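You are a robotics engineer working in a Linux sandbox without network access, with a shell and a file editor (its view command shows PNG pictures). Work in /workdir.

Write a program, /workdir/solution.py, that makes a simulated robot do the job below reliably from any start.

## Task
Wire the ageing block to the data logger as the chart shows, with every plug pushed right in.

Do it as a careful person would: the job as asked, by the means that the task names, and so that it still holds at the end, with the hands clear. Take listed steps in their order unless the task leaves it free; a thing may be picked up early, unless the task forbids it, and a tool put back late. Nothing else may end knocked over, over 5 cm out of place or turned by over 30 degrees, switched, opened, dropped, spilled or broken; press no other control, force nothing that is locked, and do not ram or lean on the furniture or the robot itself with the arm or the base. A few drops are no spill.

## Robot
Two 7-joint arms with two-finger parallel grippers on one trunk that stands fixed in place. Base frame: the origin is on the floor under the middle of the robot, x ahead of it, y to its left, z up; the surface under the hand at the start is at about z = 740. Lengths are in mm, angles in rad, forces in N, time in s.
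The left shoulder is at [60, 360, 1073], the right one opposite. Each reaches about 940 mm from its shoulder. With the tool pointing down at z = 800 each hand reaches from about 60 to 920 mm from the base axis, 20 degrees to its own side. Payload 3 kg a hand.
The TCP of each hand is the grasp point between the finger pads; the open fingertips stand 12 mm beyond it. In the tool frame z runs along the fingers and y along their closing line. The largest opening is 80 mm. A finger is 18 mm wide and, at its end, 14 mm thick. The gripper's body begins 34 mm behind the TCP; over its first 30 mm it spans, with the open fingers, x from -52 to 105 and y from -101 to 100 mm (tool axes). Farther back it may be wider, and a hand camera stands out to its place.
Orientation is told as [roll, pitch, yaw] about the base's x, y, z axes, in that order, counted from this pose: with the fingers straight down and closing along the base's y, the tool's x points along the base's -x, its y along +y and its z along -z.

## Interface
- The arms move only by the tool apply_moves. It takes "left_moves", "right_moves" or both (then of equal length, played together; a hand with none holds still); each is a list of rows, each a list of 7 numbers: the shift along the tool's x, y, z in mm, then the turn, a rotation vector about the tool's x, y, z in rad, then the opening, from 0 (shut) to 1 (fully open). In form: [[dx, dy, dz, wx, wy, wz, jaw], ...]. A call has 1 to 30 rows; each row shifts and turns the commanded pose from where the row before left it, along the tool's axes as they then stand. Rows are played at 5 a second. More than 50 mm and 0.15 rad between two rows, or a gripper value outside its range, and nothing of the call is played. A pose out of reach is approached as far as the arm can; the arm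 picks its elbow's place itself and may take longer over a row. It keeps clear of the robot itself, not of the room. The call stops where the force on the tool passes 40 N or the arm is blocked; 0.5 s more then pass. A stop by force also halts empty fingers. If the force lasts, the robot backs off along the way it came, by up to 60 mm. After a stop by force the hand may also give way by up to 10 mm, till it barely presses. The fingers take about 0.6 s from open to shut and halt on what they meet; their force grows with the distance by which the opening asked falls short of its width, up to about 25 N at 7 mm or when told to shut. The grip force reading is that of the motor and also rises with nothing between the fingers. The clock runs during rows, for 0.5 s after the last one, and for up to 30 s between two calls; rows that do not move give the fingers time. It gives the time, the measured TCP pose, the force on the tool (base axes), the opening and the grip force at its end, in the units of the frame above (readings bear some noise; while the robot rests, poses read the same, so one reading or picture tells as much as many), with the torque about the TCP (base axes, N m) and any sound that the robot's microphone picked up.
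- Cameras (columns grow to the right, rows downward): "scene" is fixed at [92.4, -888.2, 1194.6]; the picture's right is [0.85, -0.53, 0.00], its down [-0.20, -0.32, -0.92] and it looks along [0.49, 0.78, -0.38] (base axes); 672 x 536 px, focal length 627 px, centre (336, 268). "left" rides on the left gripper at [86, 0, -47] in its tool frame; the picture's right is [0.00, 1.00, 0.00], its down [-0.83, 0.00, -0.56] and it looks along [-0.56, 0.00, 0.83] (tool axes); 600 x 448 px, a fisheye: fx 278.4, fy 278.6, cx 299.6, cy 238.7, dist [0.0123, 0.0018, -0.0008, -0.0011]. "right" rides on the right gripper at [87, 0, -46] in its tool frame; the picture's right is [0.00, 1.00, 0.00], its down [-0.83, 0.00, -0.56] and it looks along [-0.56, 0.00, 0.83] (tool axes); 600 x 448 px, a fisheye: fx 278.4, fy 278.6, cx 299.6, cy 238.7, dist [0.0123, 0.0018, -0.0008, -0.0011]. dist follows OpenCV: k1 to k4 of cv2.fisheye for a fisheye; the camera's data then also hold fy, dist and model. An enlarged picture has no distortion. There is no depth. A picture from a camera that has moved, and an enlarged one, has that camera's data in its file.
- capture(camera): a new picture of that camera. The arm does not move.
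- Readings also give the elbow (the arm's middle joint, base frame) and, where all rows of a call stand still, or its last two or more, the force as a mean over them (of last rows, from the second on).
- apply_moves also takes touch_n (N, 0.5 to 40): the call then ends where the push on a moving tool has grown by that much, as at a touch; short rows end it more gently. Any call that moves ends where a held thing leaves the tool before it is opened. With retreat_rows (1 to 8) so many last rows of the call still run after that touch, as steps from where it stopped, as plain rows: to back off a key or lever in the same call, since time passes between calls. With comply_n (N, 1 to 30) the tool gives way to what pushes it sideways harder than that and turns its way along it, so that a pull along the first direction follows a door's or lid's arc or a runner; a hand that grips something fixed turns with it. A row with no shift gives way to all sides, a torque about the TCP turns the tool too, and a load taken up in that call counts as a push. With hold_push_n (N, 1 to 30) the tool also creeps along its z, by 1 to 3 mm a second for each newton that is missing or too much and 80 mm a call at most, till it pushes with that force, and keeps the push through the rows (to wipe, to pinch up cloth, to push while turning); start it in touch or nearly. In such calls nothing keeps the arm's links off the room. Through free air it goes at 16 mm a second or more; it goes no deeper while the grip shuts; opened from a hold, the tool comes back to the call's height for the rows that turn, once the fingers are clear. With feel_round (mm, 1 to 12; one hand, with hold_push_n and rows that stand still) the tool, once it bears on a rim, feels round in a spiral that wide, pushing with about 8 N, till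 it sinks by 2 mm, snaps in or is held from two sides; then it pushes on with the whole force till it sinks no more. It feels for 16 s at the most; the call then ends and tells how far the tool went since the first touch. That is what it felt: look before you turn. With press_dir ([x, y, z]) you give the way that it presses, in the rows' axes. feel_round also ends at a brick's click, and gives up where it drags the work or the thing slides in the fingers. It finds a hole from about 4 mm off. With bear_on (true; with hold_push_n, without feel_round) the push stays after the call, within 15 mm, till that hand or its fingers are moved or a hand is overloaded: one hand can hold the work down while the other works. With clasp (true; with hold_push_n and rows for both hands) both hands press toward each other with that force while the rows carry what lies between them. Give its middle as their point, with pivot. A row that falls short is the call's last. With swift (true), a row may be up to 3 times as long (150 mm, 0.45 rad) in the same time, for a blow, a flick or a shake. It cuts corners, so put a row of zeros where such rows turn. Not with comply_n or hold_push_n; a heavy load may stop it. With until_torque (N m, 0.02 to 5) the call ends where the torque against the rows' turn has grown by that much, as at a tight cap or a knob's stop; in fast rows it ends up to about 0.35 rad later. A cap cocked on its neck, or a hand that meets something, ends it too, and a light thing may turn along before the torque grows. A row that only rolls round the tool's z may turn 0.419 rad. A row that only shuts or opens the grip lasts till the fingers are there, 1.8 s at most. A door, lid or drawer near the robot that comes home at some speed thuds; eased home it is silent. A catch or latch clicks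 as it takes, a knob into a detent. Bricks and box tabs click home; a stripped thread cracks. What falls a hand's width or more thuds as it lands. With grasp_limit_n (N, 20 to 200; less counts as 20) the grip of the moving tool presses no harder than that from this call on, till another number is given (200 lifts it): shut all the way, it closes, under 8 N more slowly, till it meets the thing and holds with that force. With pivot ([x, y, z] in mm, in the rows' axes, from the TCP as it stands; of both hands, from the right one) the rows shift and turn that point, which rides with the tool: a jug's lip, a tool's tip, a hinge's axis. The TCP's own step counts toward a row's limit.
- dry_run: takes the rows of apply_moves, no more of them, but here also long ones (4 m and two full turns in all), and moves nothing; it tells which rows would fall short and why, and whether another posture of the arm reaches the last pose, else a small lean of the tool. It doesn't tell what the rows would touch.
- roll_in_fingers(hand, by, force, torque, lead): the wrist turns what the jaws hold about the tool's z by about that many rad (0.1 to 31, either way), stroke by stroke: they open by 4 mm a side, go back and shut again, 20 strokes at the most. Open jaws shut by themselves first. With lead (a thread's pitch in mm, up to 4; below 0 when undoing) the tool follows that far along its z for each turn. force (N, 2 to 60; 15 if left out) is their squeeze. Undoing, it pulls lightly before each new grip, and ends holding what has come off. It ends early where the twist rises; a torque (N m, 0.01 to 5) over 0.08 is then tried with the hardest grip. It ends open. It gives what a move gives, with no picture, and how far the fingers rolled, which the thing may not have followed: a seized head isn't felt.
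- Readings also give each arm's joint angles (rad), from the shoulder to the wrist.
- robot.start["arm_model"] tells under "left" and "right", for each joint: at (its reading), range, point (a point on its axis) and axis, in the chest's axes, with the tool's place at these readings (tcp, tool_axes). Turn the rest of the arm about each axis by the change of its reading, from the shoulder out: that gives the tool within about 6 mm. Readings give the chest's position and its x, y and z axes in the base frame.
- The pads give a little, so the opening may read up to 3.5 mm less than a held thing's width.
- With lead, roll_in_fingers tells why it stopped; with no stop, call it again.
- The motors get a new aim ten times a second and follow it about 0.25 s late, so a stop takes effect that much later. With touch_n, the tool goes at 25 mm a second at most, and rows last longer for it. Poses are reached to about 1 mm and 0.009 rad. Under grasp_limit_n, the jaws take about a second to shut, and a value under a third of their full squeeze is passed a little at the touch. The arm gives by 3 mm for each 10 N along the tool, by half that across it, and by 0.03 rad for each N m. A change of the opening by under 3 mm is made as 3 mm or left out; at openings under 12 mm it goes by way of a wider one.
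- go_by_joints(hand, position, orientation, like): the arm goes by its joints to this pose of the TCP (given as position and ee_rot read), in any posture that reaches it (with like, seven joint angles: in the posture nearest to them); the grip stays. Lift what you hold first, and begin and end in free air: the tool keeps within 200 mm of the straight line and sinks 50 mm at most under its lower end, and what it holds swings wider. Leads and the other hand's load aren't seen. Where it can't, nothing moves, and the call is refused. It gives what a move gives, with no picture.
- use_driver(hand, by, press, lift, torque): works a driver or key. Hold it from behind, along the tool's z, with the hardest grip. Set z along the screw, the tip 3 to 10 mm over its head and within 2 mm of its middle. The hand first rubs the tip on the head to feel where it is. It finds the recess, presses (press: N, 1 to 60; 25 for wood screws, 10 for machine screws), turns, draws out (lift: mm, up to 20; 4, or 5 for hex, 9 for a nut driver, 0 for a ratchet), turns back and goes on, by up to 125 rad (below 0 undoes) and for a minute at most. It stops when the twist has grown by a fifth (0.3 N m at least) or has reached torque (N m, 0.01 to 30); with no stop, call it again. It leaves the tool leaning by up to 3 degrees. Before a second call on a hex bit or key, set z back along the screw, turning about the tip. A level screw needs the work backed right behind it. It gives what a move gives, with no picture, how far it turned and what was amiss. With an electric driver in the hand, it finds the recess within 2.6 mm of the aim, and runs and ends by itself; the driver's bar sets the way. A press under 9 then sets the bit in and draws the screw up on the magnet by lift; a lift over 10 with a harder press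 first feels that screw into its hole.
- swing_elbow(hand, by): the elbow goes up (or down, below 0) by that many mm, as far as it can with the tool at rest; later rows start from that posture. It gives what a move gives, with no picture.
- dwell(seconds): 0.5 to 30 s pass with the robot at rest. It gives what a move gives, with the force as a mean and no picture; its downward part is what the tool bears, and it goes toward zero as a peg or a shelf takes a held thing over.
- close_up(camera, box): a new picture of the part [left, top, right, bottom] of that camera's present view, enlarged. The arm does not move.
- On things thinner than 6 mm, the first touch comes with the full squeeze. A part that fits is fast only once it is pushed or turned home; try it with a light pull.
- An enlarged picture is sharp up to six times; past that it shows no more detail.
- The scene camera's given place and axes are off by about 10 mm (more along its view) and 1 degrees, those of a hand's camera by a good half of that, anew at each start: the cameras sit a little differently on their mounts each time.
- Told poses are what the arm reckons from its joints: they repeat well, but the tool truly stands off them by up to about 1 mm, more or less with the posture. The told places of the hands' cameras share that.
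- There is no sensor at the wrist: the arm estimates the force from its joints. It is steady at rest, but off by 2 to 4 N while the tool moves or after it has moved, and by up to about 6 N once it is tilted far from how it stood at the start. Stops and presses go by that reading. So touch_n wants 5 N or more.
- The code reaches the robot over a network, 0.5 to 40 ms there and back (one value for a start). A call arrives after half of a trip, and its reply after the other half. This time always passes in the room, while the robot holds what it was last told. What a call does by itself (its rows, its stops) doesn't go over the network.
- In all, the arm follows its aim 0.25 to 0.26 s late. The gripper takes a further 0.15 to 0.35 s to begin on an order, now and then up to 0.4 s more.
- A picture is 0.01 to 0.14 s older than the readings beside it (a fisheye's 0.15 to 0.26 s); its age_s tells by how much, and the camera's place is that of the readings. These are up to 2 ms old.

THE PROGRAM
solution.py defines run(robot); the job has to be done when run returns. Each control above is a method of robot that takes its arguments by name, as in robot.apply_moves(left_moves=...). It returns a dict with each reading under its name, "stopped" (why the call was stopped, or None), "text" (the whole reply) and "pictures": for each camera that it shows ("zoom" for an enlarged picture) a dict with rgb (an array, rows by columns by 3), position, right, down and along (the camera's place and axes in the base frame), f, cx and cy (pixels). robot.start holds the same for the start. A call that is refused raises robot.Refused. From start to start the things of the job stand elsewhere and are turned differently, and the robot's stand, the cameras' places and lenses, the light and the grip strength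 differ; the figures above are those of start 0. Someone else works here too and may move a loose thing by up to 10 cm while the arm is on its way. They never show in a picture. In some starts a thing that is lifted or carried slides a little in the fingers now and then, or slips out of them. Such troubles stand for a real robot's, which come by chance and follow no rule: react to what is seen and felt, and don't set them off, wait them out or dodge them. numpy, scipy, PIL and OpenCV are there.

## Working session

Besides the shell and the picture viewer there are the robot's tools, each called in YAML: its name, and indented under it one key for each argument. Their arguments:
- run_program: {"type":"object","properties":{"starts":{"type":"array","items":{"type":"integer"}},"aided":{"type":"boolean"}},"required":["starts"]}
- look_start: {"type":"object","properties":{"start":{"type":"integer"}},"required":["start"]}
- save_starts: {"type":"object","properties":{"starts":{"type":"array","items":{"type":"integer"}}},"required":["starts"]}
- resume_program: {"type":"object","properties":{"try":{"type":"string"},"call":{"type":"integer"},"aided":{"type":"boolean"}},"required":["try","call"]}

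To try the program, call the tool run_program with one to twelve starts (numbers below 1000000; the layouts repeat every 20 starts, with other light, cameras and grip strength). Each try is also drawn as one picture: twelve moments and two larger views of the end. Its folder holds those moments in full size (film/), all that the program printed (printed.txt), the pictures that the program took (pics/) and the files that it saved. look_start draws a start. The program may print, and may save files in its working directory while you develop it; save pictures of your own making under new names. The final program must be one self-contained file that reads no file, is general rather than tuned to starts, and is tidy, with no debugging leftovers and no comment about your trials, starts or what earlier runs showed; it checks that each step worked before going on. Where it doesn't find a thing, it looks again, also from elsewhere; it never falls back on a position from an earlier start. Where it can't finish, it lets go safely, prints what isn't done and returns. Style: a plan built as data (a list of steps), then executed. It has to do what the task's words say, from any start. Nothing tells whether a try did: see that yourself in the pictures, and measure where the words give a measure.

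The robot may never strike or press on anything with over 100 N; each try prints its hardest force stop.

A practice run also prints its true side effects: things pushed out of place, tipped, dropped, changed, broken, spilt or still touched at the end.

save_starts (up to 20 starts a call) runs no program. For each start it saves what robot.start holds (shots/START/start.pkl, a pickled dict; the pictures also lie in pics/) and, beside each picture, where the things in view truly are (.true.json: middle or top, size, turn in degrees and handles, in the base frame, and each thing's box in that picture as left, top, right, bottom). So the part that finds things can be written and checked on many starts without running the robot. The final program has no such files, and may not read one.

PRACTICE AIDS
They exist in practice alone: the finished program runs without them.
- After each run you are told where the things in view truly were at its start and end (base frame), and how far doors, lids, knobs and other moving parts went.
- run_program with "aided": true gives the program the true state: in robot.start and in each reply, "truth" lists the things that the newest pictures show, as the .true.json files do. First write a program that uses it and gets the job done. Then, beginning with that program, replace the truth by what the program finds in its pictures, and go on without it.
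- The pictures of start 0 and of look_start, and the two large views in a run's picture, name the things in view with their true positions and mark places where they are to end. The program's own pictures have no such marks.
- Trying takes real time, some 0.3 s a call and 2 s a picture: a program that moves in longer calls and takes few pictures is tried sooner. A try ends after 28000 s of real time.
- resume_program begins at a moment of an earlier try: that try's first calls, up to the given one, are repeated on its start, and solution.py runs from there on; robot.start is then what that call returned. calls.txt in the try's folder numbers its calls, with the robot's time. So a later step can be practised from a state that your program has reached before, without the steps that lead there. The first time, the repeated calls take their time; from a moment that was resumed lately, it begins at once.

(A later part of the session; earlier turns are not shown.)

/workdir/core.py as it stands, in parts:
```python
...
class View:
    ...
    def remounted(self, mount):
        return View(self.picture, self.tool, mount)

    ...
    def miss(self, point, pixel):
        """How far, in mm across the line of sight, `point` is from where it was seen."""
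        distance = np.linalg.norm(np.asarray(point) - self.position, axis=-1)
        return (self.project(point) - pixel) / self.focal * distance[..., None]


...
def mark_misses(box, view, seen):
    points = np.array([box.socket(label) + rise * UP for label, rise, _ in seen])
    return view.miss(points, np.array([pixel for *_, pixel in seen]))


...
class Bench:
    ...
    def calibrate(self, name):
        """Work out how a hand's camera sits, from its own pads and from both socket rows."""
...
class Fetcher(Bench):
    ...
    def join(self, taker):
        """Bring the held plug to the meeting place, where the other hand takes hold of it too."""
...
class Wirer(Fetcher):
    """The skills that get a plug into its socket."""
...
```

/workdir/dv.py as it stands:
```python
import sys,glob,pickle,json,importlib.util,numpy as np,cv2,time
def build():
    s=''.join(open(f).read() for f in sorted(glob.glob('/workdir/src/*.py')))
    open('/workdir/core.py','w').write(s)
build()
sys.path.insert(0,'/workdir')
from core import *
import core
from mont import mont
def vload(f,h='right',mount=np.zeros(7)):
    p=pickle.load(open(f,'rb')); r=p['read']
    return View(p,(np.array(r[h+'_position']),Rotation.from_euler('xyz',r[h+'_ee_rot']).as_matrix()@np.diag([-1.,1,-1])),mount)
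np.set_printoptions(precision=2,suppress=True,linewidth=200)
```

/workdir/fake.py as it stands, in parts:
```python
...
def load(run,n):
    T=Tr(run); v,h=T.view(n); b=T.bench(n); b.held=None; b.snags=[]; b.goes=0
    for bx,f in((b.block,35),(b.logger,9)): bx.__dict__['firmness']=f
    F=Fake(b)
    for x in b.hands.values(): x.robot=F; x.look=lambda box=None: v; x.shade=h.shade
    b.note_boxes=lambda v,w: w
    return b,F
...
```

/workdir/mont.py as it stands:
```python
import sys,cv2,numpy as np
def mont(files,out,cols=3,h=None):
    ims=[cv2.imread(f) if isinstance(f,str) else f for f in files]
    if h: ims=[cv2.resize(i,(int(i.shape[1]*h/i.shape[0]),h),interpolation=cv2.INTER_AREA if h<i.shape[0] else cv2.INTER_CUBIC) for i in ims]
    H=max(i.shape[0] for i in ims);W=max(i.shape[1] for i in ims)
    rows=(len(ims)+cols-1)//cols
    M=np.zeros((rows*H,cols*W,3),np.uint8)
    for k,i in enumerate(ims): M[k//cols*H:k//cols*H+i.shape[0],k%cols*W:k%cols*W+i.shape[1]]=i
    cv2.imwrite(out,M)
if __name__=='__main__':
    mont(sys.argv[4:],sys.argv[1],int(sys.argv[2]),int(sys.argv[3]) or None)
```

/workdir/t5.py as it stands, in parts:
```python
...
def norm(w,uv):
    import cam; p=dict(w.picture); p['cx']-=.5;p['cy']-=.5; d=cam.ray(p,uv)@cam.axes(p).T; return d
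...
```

```bash
cd /workdir; head -20 runs/032_start13/log.txt | cut -c1-120; cat > replay.py <<'E'
"""replay recorded replies through the current code, as long as the calls are the same kind"""
from dv import *
class Replay:
    class Refused(Exception): pass
    def __init__(s,run):
        f=open(f'/workdir/runs/{run}/rec.pkl','rb'); s.R=[]
        while 1:
            try: s.R.append(pickle.load(f))
            except Exception: break
        s.start=s.R[0][2]; s.n=0
    def __getattr__(s,name):
        def call(**k):
            s.n+=1; assert s.R[s.n][0]==name,(s.n,name,s.R[s.n][0]); return s.R[s.n][2]
        return call
E
cat > t21.py <<'E'
from replay import *
r=Replay(sys.argv[1]); b=Wirer(r)
fm=core.fit_mount
def g(pv,pads,seen,boxes):
    o=fm(pv,pads,seen,boxes); print('mount',o[0][:3],np.degrees(o[0][3:6]),o[0][6],'err',o[2],[(x.middle,x.heading) for x in o[1]])
    if seen: print(' pads',pv.remounted(o[0]).miss(*map(np.array,zip(*pads))).ravel())
    for v,s in seen: print('  ',[(''.join(m[0] for m in mk),np.linalg.norm(mark_misses(bx,v.remounted(o[0]),mk),axis=1).round(1)) for bx,mk in zip(o[1],s) if mk])
    g.pv=pv; g.pads=pads; g.seen=seen
    return o
core.fit_mount=g
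try: b.calibrate('left')
except Trouble as t: print(t)
im=bgr(g.pv)
for _,p in g.pads: cv2.circle(im,tuple(np.int32(p)),3,(0,0,255),1)
ims=[im]
for v,s in g.seen:
    im=bgr(v)
    for mk in s:
        for *_,p in mk: cv2.circle(im,tuple(np.int32(p)),2,(0,0,255),-1)
    ims.append(im)
mont(ims,'v/m.png',3)
print([(t['name'],t['centre'],t['yaw']) for t in r.R[r.n][2]['truth'] if t['name'] in('data logger','ageing block')])
E
python t21.py 032_start13
```

```text
T0 01:40:54
#1 find_pads/park r 5 [370.3, -469.8, 1020.3] [0, 0, 0] F [-0.5, -0.5, 1.3] w 79.9  
#2 unwind/change_posture go_by_joints [370.3, -469.7, 1020.2] [-2.26, 1.358, 2.087, 2.707, -1.014, 1.585, 0.51]
#3 calibrate/find_pads l 12 [459.9, 480.3, 1000.1] [0, 25, 0] F [0.9, 2.7, -0.6] w 79.9  
#4 calibrate/find_pads capture left
#5 calibrate/find_pads l 4 [419.5, 420.2, 999.6] [0, 35, 0] F [0.1, 4.1, -0.6] w 79.9  
#6 calibrate/find_pads capture left
#7 calibrate/find_boxes l 13 [420.7, 0.2, 949.2] [0, -32, 0] F [-1.2, 0.3, 1.4] w 79.9  
#8 calibrate/find_boxes capture left
#9 attempt/calibrate l 9 [633.9, -108.3, 930.1] [0, -8, -25] F [0.7, 0.6, -0.3] w 79.9  
#10 attempt/calibrate capture left
#11 attempt/calibrate l 9 [560.7, 21.1, 890.6] [0, -38, -5] F [-0.2, -1.5, -0.2] w 79.9  
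#12 attempt/calibrate capture left
#13 attempt/calibrate l 8 [548.9, -214.1, 889.0] [0, -38, -6] F [-0.6, -1.4, 0.1] w 79.9  
#14 attempt/calibrate capture left
!! calibrate left: the left camera's pictures disagree by 1.2 mm
#15 attempt/recover l 2 [548.3, -214.5, 905.3] [0, -38, -6] F [-0.5, -0.5, -0.6] w 79.9  
#16 recover/park l 18 [369.3, 468.4, 1020.2] [0, 0, 0] F [0.1, 0.2, -0.7] w 79.9  
#17 unwind/change_posture go_by_joints [369.7, 468.3, 1020.0] [-2.264, 1.365, 2.089, 2.716, -1.018, 1.58, 0.508]
#18 attempt/recover r 1 [370.4, -469.6, 1020.2] [0, 0, 0] F [0.0, 0.1, 1.7] w 79.9  
mount [ 14.08 -17.61 -20.08] [-0.06 -0.46 -0.89] -0.009289174682740896 err 0.10614465487961874 []
mount [ 12.21 -15.91 -20.48] [-0.53 -0.78  0.17] -0.004500008600579747 err 1.2435341503039188 [(array([690.98,  12.  , 785.  ]), np.float64(-1.2010863302744772)), (array([ 672.12, -220.55,  785.  ]), np.float64(-2.5461434717501))]
 pads [-0.3  -1.54  0.44 -0.03]
   [('ABCDE', array([2. , 2. , 1.8, 1.6, 1.5])), ('12345', array([1.7, 1.6, 1.3, 1.3, 1.1]))]
   []
   [('ABCDE', array([1.1, 1. , 0.7, 1.1, 1.8])), ('12345', array([1.8, 2.2, 2.6, 2.9, 3.4]))]
   [('ABCDE', array([1. , 1. , 1.1, 1. , 1.1])), ('12345', array([1.3, 1.5, 1.5, 1.8, 1.7]))]
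mount [ 12.22 -15.91 -20.47] [-0.53 -0.78  0.17] -0.004588317967816799 err 1.2441662956522697 [(array([690.97,  11.96, 785.  ]), np.float64(-1.1921049487258353)), (array([ 672.08, -220.6 ,  785.  ]), np.float64(-2.5473035642397215))]
 pads [-0.3  -1.54  0.44 -0.03]
   [('ABCDE', array([2. , 2. , 1.8, 1.6, 1.5])), ('12345', array([1.7, 1.6, 1.3, 1.3, 1.1]))]
   []
   [('ABCDE', array([1.1, 1. , 0.7, 1.1, 1.8])), ('12345', array([1.8, 2.3, 2.6, 2.9, 3.4]))]
   [('ABCDE', array([0.9, 1. , 1.1, 1. , 1.2])), ('12345', array([1.3, 1.5, 1.6, 1.7, 1.7]))]
the left camera's pictures disagree by 1.2 mmTraceback (most recent call last):
  File "/workdir/t21.py", line 13, in <module>
    im=bgr(g.pv)
       ^^^
NameError: name 'bgr' is not defined
```

View /workdir/v/m.png

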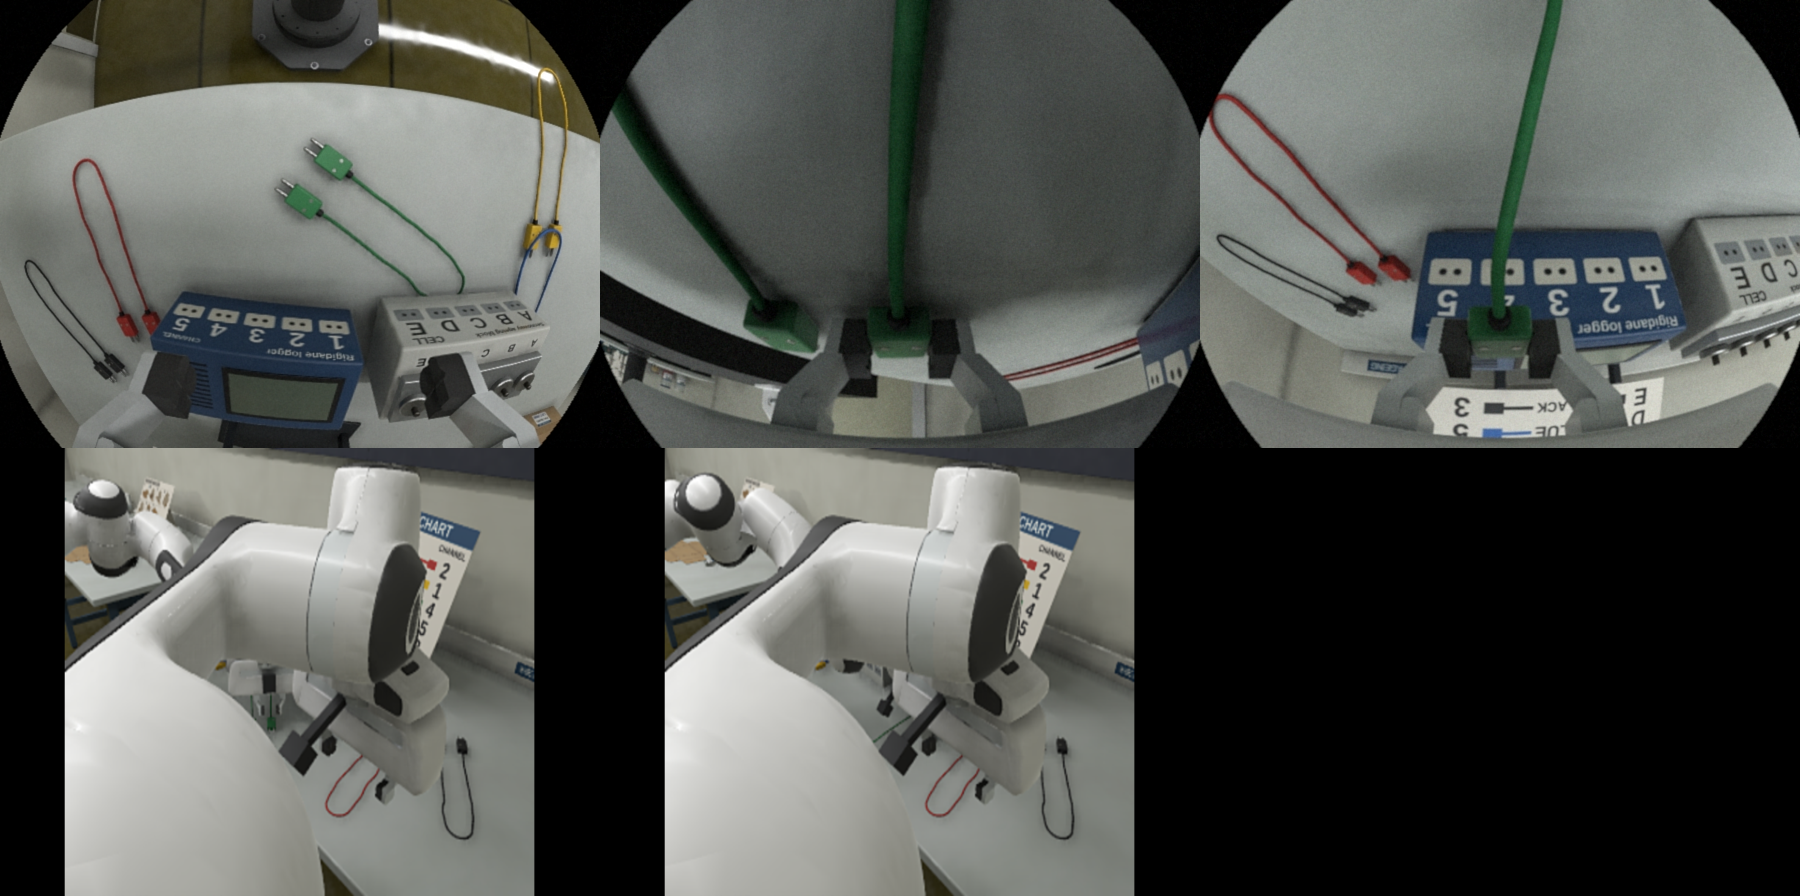

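```bash
cd /workdir; ls; wc -l src/*.py
```

```text
__pycache__
aid1.py
ba0.py
cam.py
core.py
data
devlib.py
devrun.py
dv.py
e1.py
fake.py
lay.py
lays.py
lg
mont.py
obs.pkl
ov.py
ov2.py
pics
prof.py
rec.py
replay.py
rp.py
runs
shots
sm
solution.py
src
src_old1
src_old2
src_old3
start0
t1.py
t10.py
t11.py
t12.py
t13.py
t14.py
t15.py
t16.py
t17.py
t18.py
t19.py
t2.py
t20.py
t21.py
t3.py
t4.py
t5.py
t6.py
t7.py
t8.py
t9.py
v
x0.npy
zooms.pkl
  210 src/a_base.py
  171 src/b_boxes.py
   83 src/c_chart.py
  203 src/d_leads.py
  197 src/e_hand.py
  209 src/f_bench.py
  348 src/g_fetch.py
  203 src/h_wiring.py
   31 src/i_plan.py
 1655 total
```

```bash
cd /workdir; cat src/a_base.py src/b_boxes.py
```

```text
"""Wire the ageing block to the data logger as the wiring chart shows.

Lengths are in mm and angles in degrees unless a name says otherwise.  A heading
is a direction on the table: 0 is straight ahead of the robot, 90 to its left.
"""
from dataclasses import dataclass, replace
from itertools import islice, product

import cv2
import numpy as np
from scipy.optimize import least_squares
from scipy.spatial.transform import Rotation

TABLE = 740.0
UP = np.array([0.0, 0.0, 1.0])

# Each lead's colour as a share of the table top's red, green and blue.
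COLOURS = {"red": (0.98, 0.31, 0.28), "yellow": (1.52, 1.18, 0.32), "green": (0.29, 0.68, 0.41),
           "blue": (0.34, 0.64, 1.13), "black": (0.26, 0.25, 0.26)}

BOX_WIDTH, BOX_DEPTH, BOX_HEIGHT = 210.0, 120.0, 100.0
SOCKET_HEIGHT, SOCKET_PITCH = 45.0, 40.0

PLUG_LENGTH, PLUG_WIDTH, PLUG_HEIGHT = 34.0, 22.0, 13.0
PIN_LENGTH, RELIEF_LENGTH = 15.0, 7.0

PAD_THICKNESS = 8.45
PAD_TIP_EDGE = np.array([8.5, 0.0, 11.5])  # the pads' edge that the camera sees, tool frame


class Trouble(Exception):
    """A step did not work; the message says what was seen or felt."""


# ---------------------------------------------------------------- geometry

def ahead(heading):
    return np.array([np.cos(np.radians(heading)), np.sin(np.radians(heading)), 0.0])


def leftward(heading):
    return ahead(heading + 90.0)


def bearing(vector):
    return float(np.degrees(np.arctan2(vector[1], vector[0])))


def wrap(angle):
    return (angle + 180.0) % 360.0 - 180.0


def at_height(point, height):
    """The point that lies `height` above the table, over `point`."""
    return np.array([point[0], point[1], TABLE + height])


def body_axes(heading, pitch=0.0):
    """Columns: forward, left and up of a thing whose nose is raised by `pitch`."""
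    angles = np.stack(np.broadcast_arrays(heading, -np.asarray(pitch)), axis=-1)
    return Rotation.from_euler("ZY", angles, degrees=True).as_matrix()


def tool_axes(yaw=0.0, lean=0.0, roll=0.0):
    """Fingers down, tipped toward `yaw` by `lean` and to its left by `roll`; the camera trails behind them."""
    return Rotation.from_euler("ZXY", [yaw, roll, -lean], degrees=True).as_matrix() @ np.diag([-1.0, 1.0, -1.0])


@dataclass
class Solid:
    """A cuboid: its centre, its axes as columns and its half sizes along them."""
    centre: np.ndarray
    axes: np.ndarray
    half: np.ndarray

    @classmethod
    def spanning(cls, origin, axes, low, high):
        low, high = np.array(low, float), np.array(high, float)
        return cls(origin + axes @ (low + high) / 2, axes, (high - low) / 2)

    def corners(self, margin=0.0):
        return self.centre + np.array(list(product((-1, 1), repeat=3))) * (self.half + margin) @ self.axes.T


def least_gap(ours, theirs):
    """The smallest gap between two sets of cuboids; negative where they overlap."""
    (centre_a, axes_a, half_a), (centre_b, axes_b, half_b) = (
        [np.array([getattr(solid, part) for solid in solids]) for part in ("centre", "axes", "half")]
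        for solids in zip(*product(ours, theirs)))
    rows_a, rows_b = axes_a.transpose(0, 2, 1), axes_b.transpose(0, 2, 1)
    crossed = np.cross(rows_a[:, :, None], rows_b[:, None]).reshape(-1, 9, 3)
    lines = np.concatenate([rows_a, rows_b, crossed], axis=1)
    apart = (np.abs(lines @ (centre_a - centre_b)[..., None]) - np.abs(lines @ axes_a) @ half_a[..., None]
             - np.abs(lines @ axes_b) @ half_b[..., None])[..., 0]
    length = np.linalg.norm(lines, axis=-1)
    return float(np.where(length > 1e-3, apart / np.maximum(length, 1e-3), -np.inf).max(axis=1).min())


# ---------------------------------------------------------------- pictures

class View:
    """A picture with its camera.

    `tool` is the hand's position and axes at the time.  `mount` tells how the camera differs
    from its told data: a shift, a turn and a change of focal length.
    """

    def __init__(self, picture, tool=None, mount=np.zeros(7)):
        self.picture, self.tool = picture, tool
        self.rgb = picture["rgb"]
        told = np.array([picture[name] for name in ("right", "down", "along")], float)
        self.position = np.array(picture["position"], float) + mount[:3] @ told
        self.axes = Rotation.from_rotvec(mount[3:6]).as_matrix() @ told
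        self.axes[:2] *= 1.0 + mount[6]
        self.focal = np.array([picture["f"], picture.get("fy", picture["f"])])
        self.centre = np.array([picture["cx"], picture["cy"]]) - 0.5
        self.bend = [*picture["dist"][::-1], 1.0] if picture.get("model") == "fisheye" else None

    def remounted(self, mount):
        return View(self.picture, self.tool, mount)

    def project(self, points):
        local = (np.asarray(points, float) - self.position) @ self.axes.T
        if self.bend is None:
            gain = 1.0 / np.maximum(local[..., 2], 1e-3)
        else:
            radius = np.hypot(local[..., 0], local[..., 1]) + 1e-9
            angle = np.arctan2(radius, local[..., 2])
            gain = angle * np.polyval(self.bend, angle ** 2) / radius
        return self.centre + self.focal * local[..., :2] * gain[..., None]

    def shows(self, points):
        """Which points fall inside the picture."""
        pixels = self.project(points)
        inside = ((pixels > 1) & (pixels < np.array(self.rgb.shape[1::-1]) - 2)).all(-1)
        return inside & (np.linalg.norm((pixels - self.centre) / self.focal, axis=-1) < 1.03
                         if self.bend else True)

    def sample(self, points, image=None):
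        """The picture, or an image made from it, at a two-dimensional array of points."""
        image = self.rgb if image is None else image
        return cv2.remap(image.astype(np.float32), self.project(points).astype(np.float32), None, cv2.INTER_LINEAR)

    def covered(self, solids):
        """An image that is 1 where the cuboids stand."""
        image, shares = np.zeros(self.rgb.shape[:2], np.uint8), np.linspace(0, 1, 7)[:, None, None, None]
        for solid in solids:
            corners = solid.corners(2.0)
            points = shares * corners[:, None] + (1 - shares) * corners
            if ((points - self.position) @ self.axes[2]).min() > 0:
                cv2.fillConvexPoly(image, cv2.convexHull(np.int32(self.project(points).reshape(-1, 2))), 1)
        return image

    def miss(self, point, pixel):
        """How far, in mm across the line of sight, `point` is from where it was seen."""
        distance = np.linalg.norm(np.asarray(point) - self.position, axis=-1)
        return (self.project(point) - pixel) / self.focal * distance[..., None]


def grid(middle, across, down, width, height, scale):
    """The points of a flat rectangle, `scale` of them to the mm, as rows by columns."""
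    columns, rows = (
        (np.arange(count) - (count - 1) / 2) / scale
        for count in (round(width * scale), round(height * scale)))
    return middle + columns[None, :, None] * across + rows[:, None, None] * down


def grey(image):
    return image.mean(axis=-1, dtype=np.float32)


def best_match(image, template):
    """(score, offset): where `template` fits best, in pixels from the image's middle."""
    checks = np.indices(image.shape).sum(axis=0) % 2  # keeps blank areas from scoring by chance
    scores = cv2.matchTemplate(image + checks.astype(np.float32), template, cv2.TM_CCOEFF_NORMED)
    _, score, _, (column, row) = cv2.minMaxLoc(scores)
    if not (0 < row < scores.shape[0] - 1 and 0 < column < scores.shape[1] - 1):
        return 0.0, np.zeros(2)
    peak = [index + vertex(*line) for index, line in (
        (column, scores[row, column - 1:column + 2]), (row, scores[row - 1:row + 2, column]))]
    return score, peak - (np.array(scores.shape[::-1]) - 1) / 2


def vertex(before, peak, after):
    """Where a parabola through three samples peaks, counted from the middle one."""
    return 0.5 * (before - after) / np.minimum(before - 2 * peak + after, -1e-9)


def spot(view, point, across, down, template, scale, reach):
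    """(score, point): where a flat pattern is, on its plane and within `reach` of `point`."""
    width, height = np.array(template.shape[::-1]) / scale + 2 * reach
    image = grey(view.sample(grid(point, across, down, width, height, scale)))
    score, (right, below) = best_match(image, template)
    return score, point + (right * across + below * down) / scale


def sweep(view, pattern, scale, planes, margins):
    """(score, point, heading): the plane, of (point, heading, down) ones, that shows `pattern` best."""
    best = (0.0, None, 0.0)
    for point, heading, down in planes:
        score, seen = spot(view, point, -leftward(heading), down, pattern, scale, np.array(margins))
        if score > best[0]:
            best = (score, seen, heading)
    return best


def shrunk(image, factor):
    return cv2.resize(image.astype(np.float32), None, fx=factor, fy=factor, interpolation=cv2.INTER_AREA)


# ---------------------------------------------------------------- the two boxes

FACE_SCALE = 3.0    # pixels to the mm in patterns of a box's face
SWEEP_SCALE = 0.7   # the same while searching for a box
LABEL_RISE = 25.0   # from a socket up to the middle of its label
FACE_RISE = 12.0    # and to the middle of the strip that holds both


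def socket_pattern(shades):
    """One pitch of a socket row; `shades` are the greys of face, plate and holes."""
    points = grid(np.zeros(2), np.array([1, 0]), np.array([0, 1]), SOCKET_PITCH, 28, 4 * FACE_SCALE)
    side, rise = np.abs(points[..., 0]), np.abs(points[..., 1])
    face, plate, hole = shades
    image = np.select([np.hypot(side - 5.5, rise) < 2.8, (side < 16) & (rise < 11)], [hole, plate], face)
    return cv2.GaussianBlur(shrunk(image, 0.25), (0, 0), 0.4 * FACE_SCALE)


@dataclass
class Box:
    """The ageing block or the logger; `middle` is its third socket, `heading` points into it."""
    name: str
    sockets: str
    shades: tuple
    clutter: float = 0.0            # height of the things on its lid
    middle: np.ndarray = None
    heading: float = 0.0
    face: np.ndarray = None         # how its sockets and labels look

    def socket(self, label):
        return self.middle + (2 - self.sockets.index(label)) * SOCKET_PITCH * leftward(self.heading)

    def seat(self, label, colour=None, gap=0.0):
        """A plug on a socket's axis, its body `gap` from the face."""
        return Plug(colour, self.socket(label) - (PLUG_LENGTH / 2 + gap) * ahead(self.heading), self.heading)

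    @property
    def centre(self):
        return self.middle + BOX_DEPTH / 2 * ahead(self.heading)

    def placed(self, x, y, heading, height=TABLE + SOCKET_HEIGHT):
        return replace(self, middle=np.array([x, y, height]), heading=heading)

    def stroke(self, way, left, length):
        """(start, end) of the fingers' stroke on the top edge: from the front if `way` is 1, from behind if -1."""
        along = way * ahead(self.heading)
        start = Pose(at_height(self.centre + left * leftward(self.heading) - (BOX_DEPTH / 2 + 20) * along, 86),
                     self.heading, -12.0 * way)
        return start, start.shifted((length + 12) * along + 0.25 * length * max(way, 0) * UP)

    def pushed(self, way, left, length):
        """Where a short stroke leaves it."""
        turn = -way * length * left / (left ** 2 + 90.0 ** 2)
        centre = self.centre + (way * length + turn * left) * ahead(self.heading) - 25 * way * turn * leftward(self.heading)
        heading = self.heading + np.degrees(turn)
        return self.placed(*(centre - BOX_DEPTH / 2 * ahead(heading))[:2], heading)

    def solids(self):
        """The casing, and the things on its lid, which stand back from its face."""
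        foot, axes, side = at_height(self.middle, 0), body_axes(self.heading), BOX_WIDTH / 2
        return [Solid.spanning(foot, axes, (0, -side, 0), (BOX_DEPTH, side, BOX_HEIGHT)),
                Solid.spanning(foot, axes, (30, -side, 0), (BOX_DEPTH, side, BOX_HEIGHT + self.clutter))]

    def learn_face(self, view):
        self.face = grey(view.sample(grid(self.middle + FACE_RISE * UP, -leftward(self.heading), -UP,
                                          5 * SOCKET_PITCH, 52, FACE_SCALE)))

    def label_pattern(self, label):
        cell = np.hsplit(self.face, 5)[self.sockets.index(label)]
        margin = round(5 * FACE_SCALE)
        return cell[:round(26 * FACE_SCALE), margin:-margin]

    def marks(self):
        """(socket, rise, pattern) for everything on the face that can be spotted."""
        plate = socket_pattern(self.shades)
        for label in self.sockets:
            yield label, 0.0, plate
            if self.face is not None:
                yield label, LABEL_RISE, self.label_pattern(label)


def sightings(box, view, reach):
    """(socket, rise, pixel) for each plate and label that the picture shows clearly."""
    found = []
    for label, rise, pattern in box.marks():
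        point = box.socket(label) + rise * UP
        if view.shows(point):
            score, seen = spot(view, point, -leftward(box.heading), -UP, pattern, FACE_SCALE, reach)
            if score > 0.8:
                found.append((label, rise, view.project(seen)))
    return found


def mark_misses(box, view, seen):
    points = np.array([box.socket(label) + rise * UP for label, rise, _ in seen])
    return view.miss(points, np.array([pixel for *_, pixel in seen]))


def refine_box(box, view, reaches=(9.0, 4.0), least=4):
    """The box as this picture shows it, near where it is thought to be; None if it isn't there."""
    for reach in reaches:
        seen = sightings(box, view, reach)
        if len(seen) < least:
            return None
        guess = np.array([*box.middle[:2], box.heading, TABLE + SOCKET_HEIGHT])

        def misses(values):
            return np.r_[mark_misses(box.placed(*values), view, seen).ravel(),
                         (values - guess) * [0.02, 0.02, 0.05, 0.1]]

        box = box.placed(*least_squares(misses, guess, loss="soft_l1", f_scale=0.3).x)
    agree = np.linalg.norm(mark_misses(box, view, seen), axis=1) < 0.8
    return box if agree.sum() >= max(least, 0.7 * len(seen)) else None


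def search_box(box, view):
    """The box, wherever on the bench this picture shows it; None if it doesn't."""
    pattern, rise = (np.tile(socket_pattern(box.shades), 5), 0.0) if box.face is None else (box.face, FACE_RISE)
    pattern = shrunk(pattern, SWEEP_SCALE / FACE_SCALE)
    point, heading = at_height((660, 0), SOCKET_HEIGHT + rise), 0.0
    for depths, turns, breadth in ((range(-240, 241, 12), range(-36, 37, 6), 350),
                                   (range(-16, 17, 4), range(-6, 7, 2), 15)):
        planes = [(point + [depth, 0, 0], heading + turn, -UP) for depth, turn in product(depths, turns)]
        _, point, heading = sweep(view, pattern, SWEEP_SCALE, planes, (breadth, 12))
        if point is None:
            return None
    return refine_box(box.placed(*point[:2], heading, point[2] - rise), view, least=5)


# ---------------------------------------------------------------- the hand cameras

def pad_corners(view, opening):
    """(point, pixel) for the outer tip corner of each finger pad; None if they don't stand out."""
    position, axes = view.tool
    scale, found = 4.0, []
    for side in (-1, 1):
        pattern = np.ones((16 * 4, 9 * 4), np.float32)
        pattern[4 * 4:, :5 * 4] = 0
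        corner = position + axes @ (PAD_TIP_EDGE + [0, side * (opening / 2 + PAD_THICKNESS), 0])
        outward, down = side * axes[:, 1], -axes[:, 2]
        to_middle = 4 * down - 0.5 * outward
        score, seen = spot(view, corner + to_middle, outward, down,
                           cv2.GaussianBlur(pattern, (0, 0), 1.5), scale, 32)
        if score < 0.8:
            return None
        found.append((corner, view.project(seen - to_middle)))
    return found


def fit_mount(pad_view, pads, face_views, boxes):
    """(mount, boxes, error): the camera's seat that explains both the pads and the socket rows.

    `face_views` holds (view, sightings of each box).
    """
    def unpack(values):
        places = values[7:].reshape(-1, 3)
        return values[:7], [box.placed(*place) for box, place in zip(boxes, places)]

    def misses(values):
        mount, placed = unpack(values)
        parts = [3.0 * pad_view.remounted(mount).miss(*map(np.array, zip(*pads))).ravel(),
                 mount * np.repeat([0.01, 10.0, 5.0], [3, 3, 1])]
        for view, seen in face_views:
            parts += [mark_misses(box, view.remounted(mount), marks).ravel()
                      for box, marks in zip(placed, seen) if marks]
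        return np.concatenate(parts)

    guess = np.concatenate([np.zeros(7), *[[*box.middle[:2], box.heading] for box in boxes]])
    result = least_squares(misses, guess, x_scale="jac")
    return *unpack(result.x), float(np.sqrt(np.mean(result.fun ** 2)))
```

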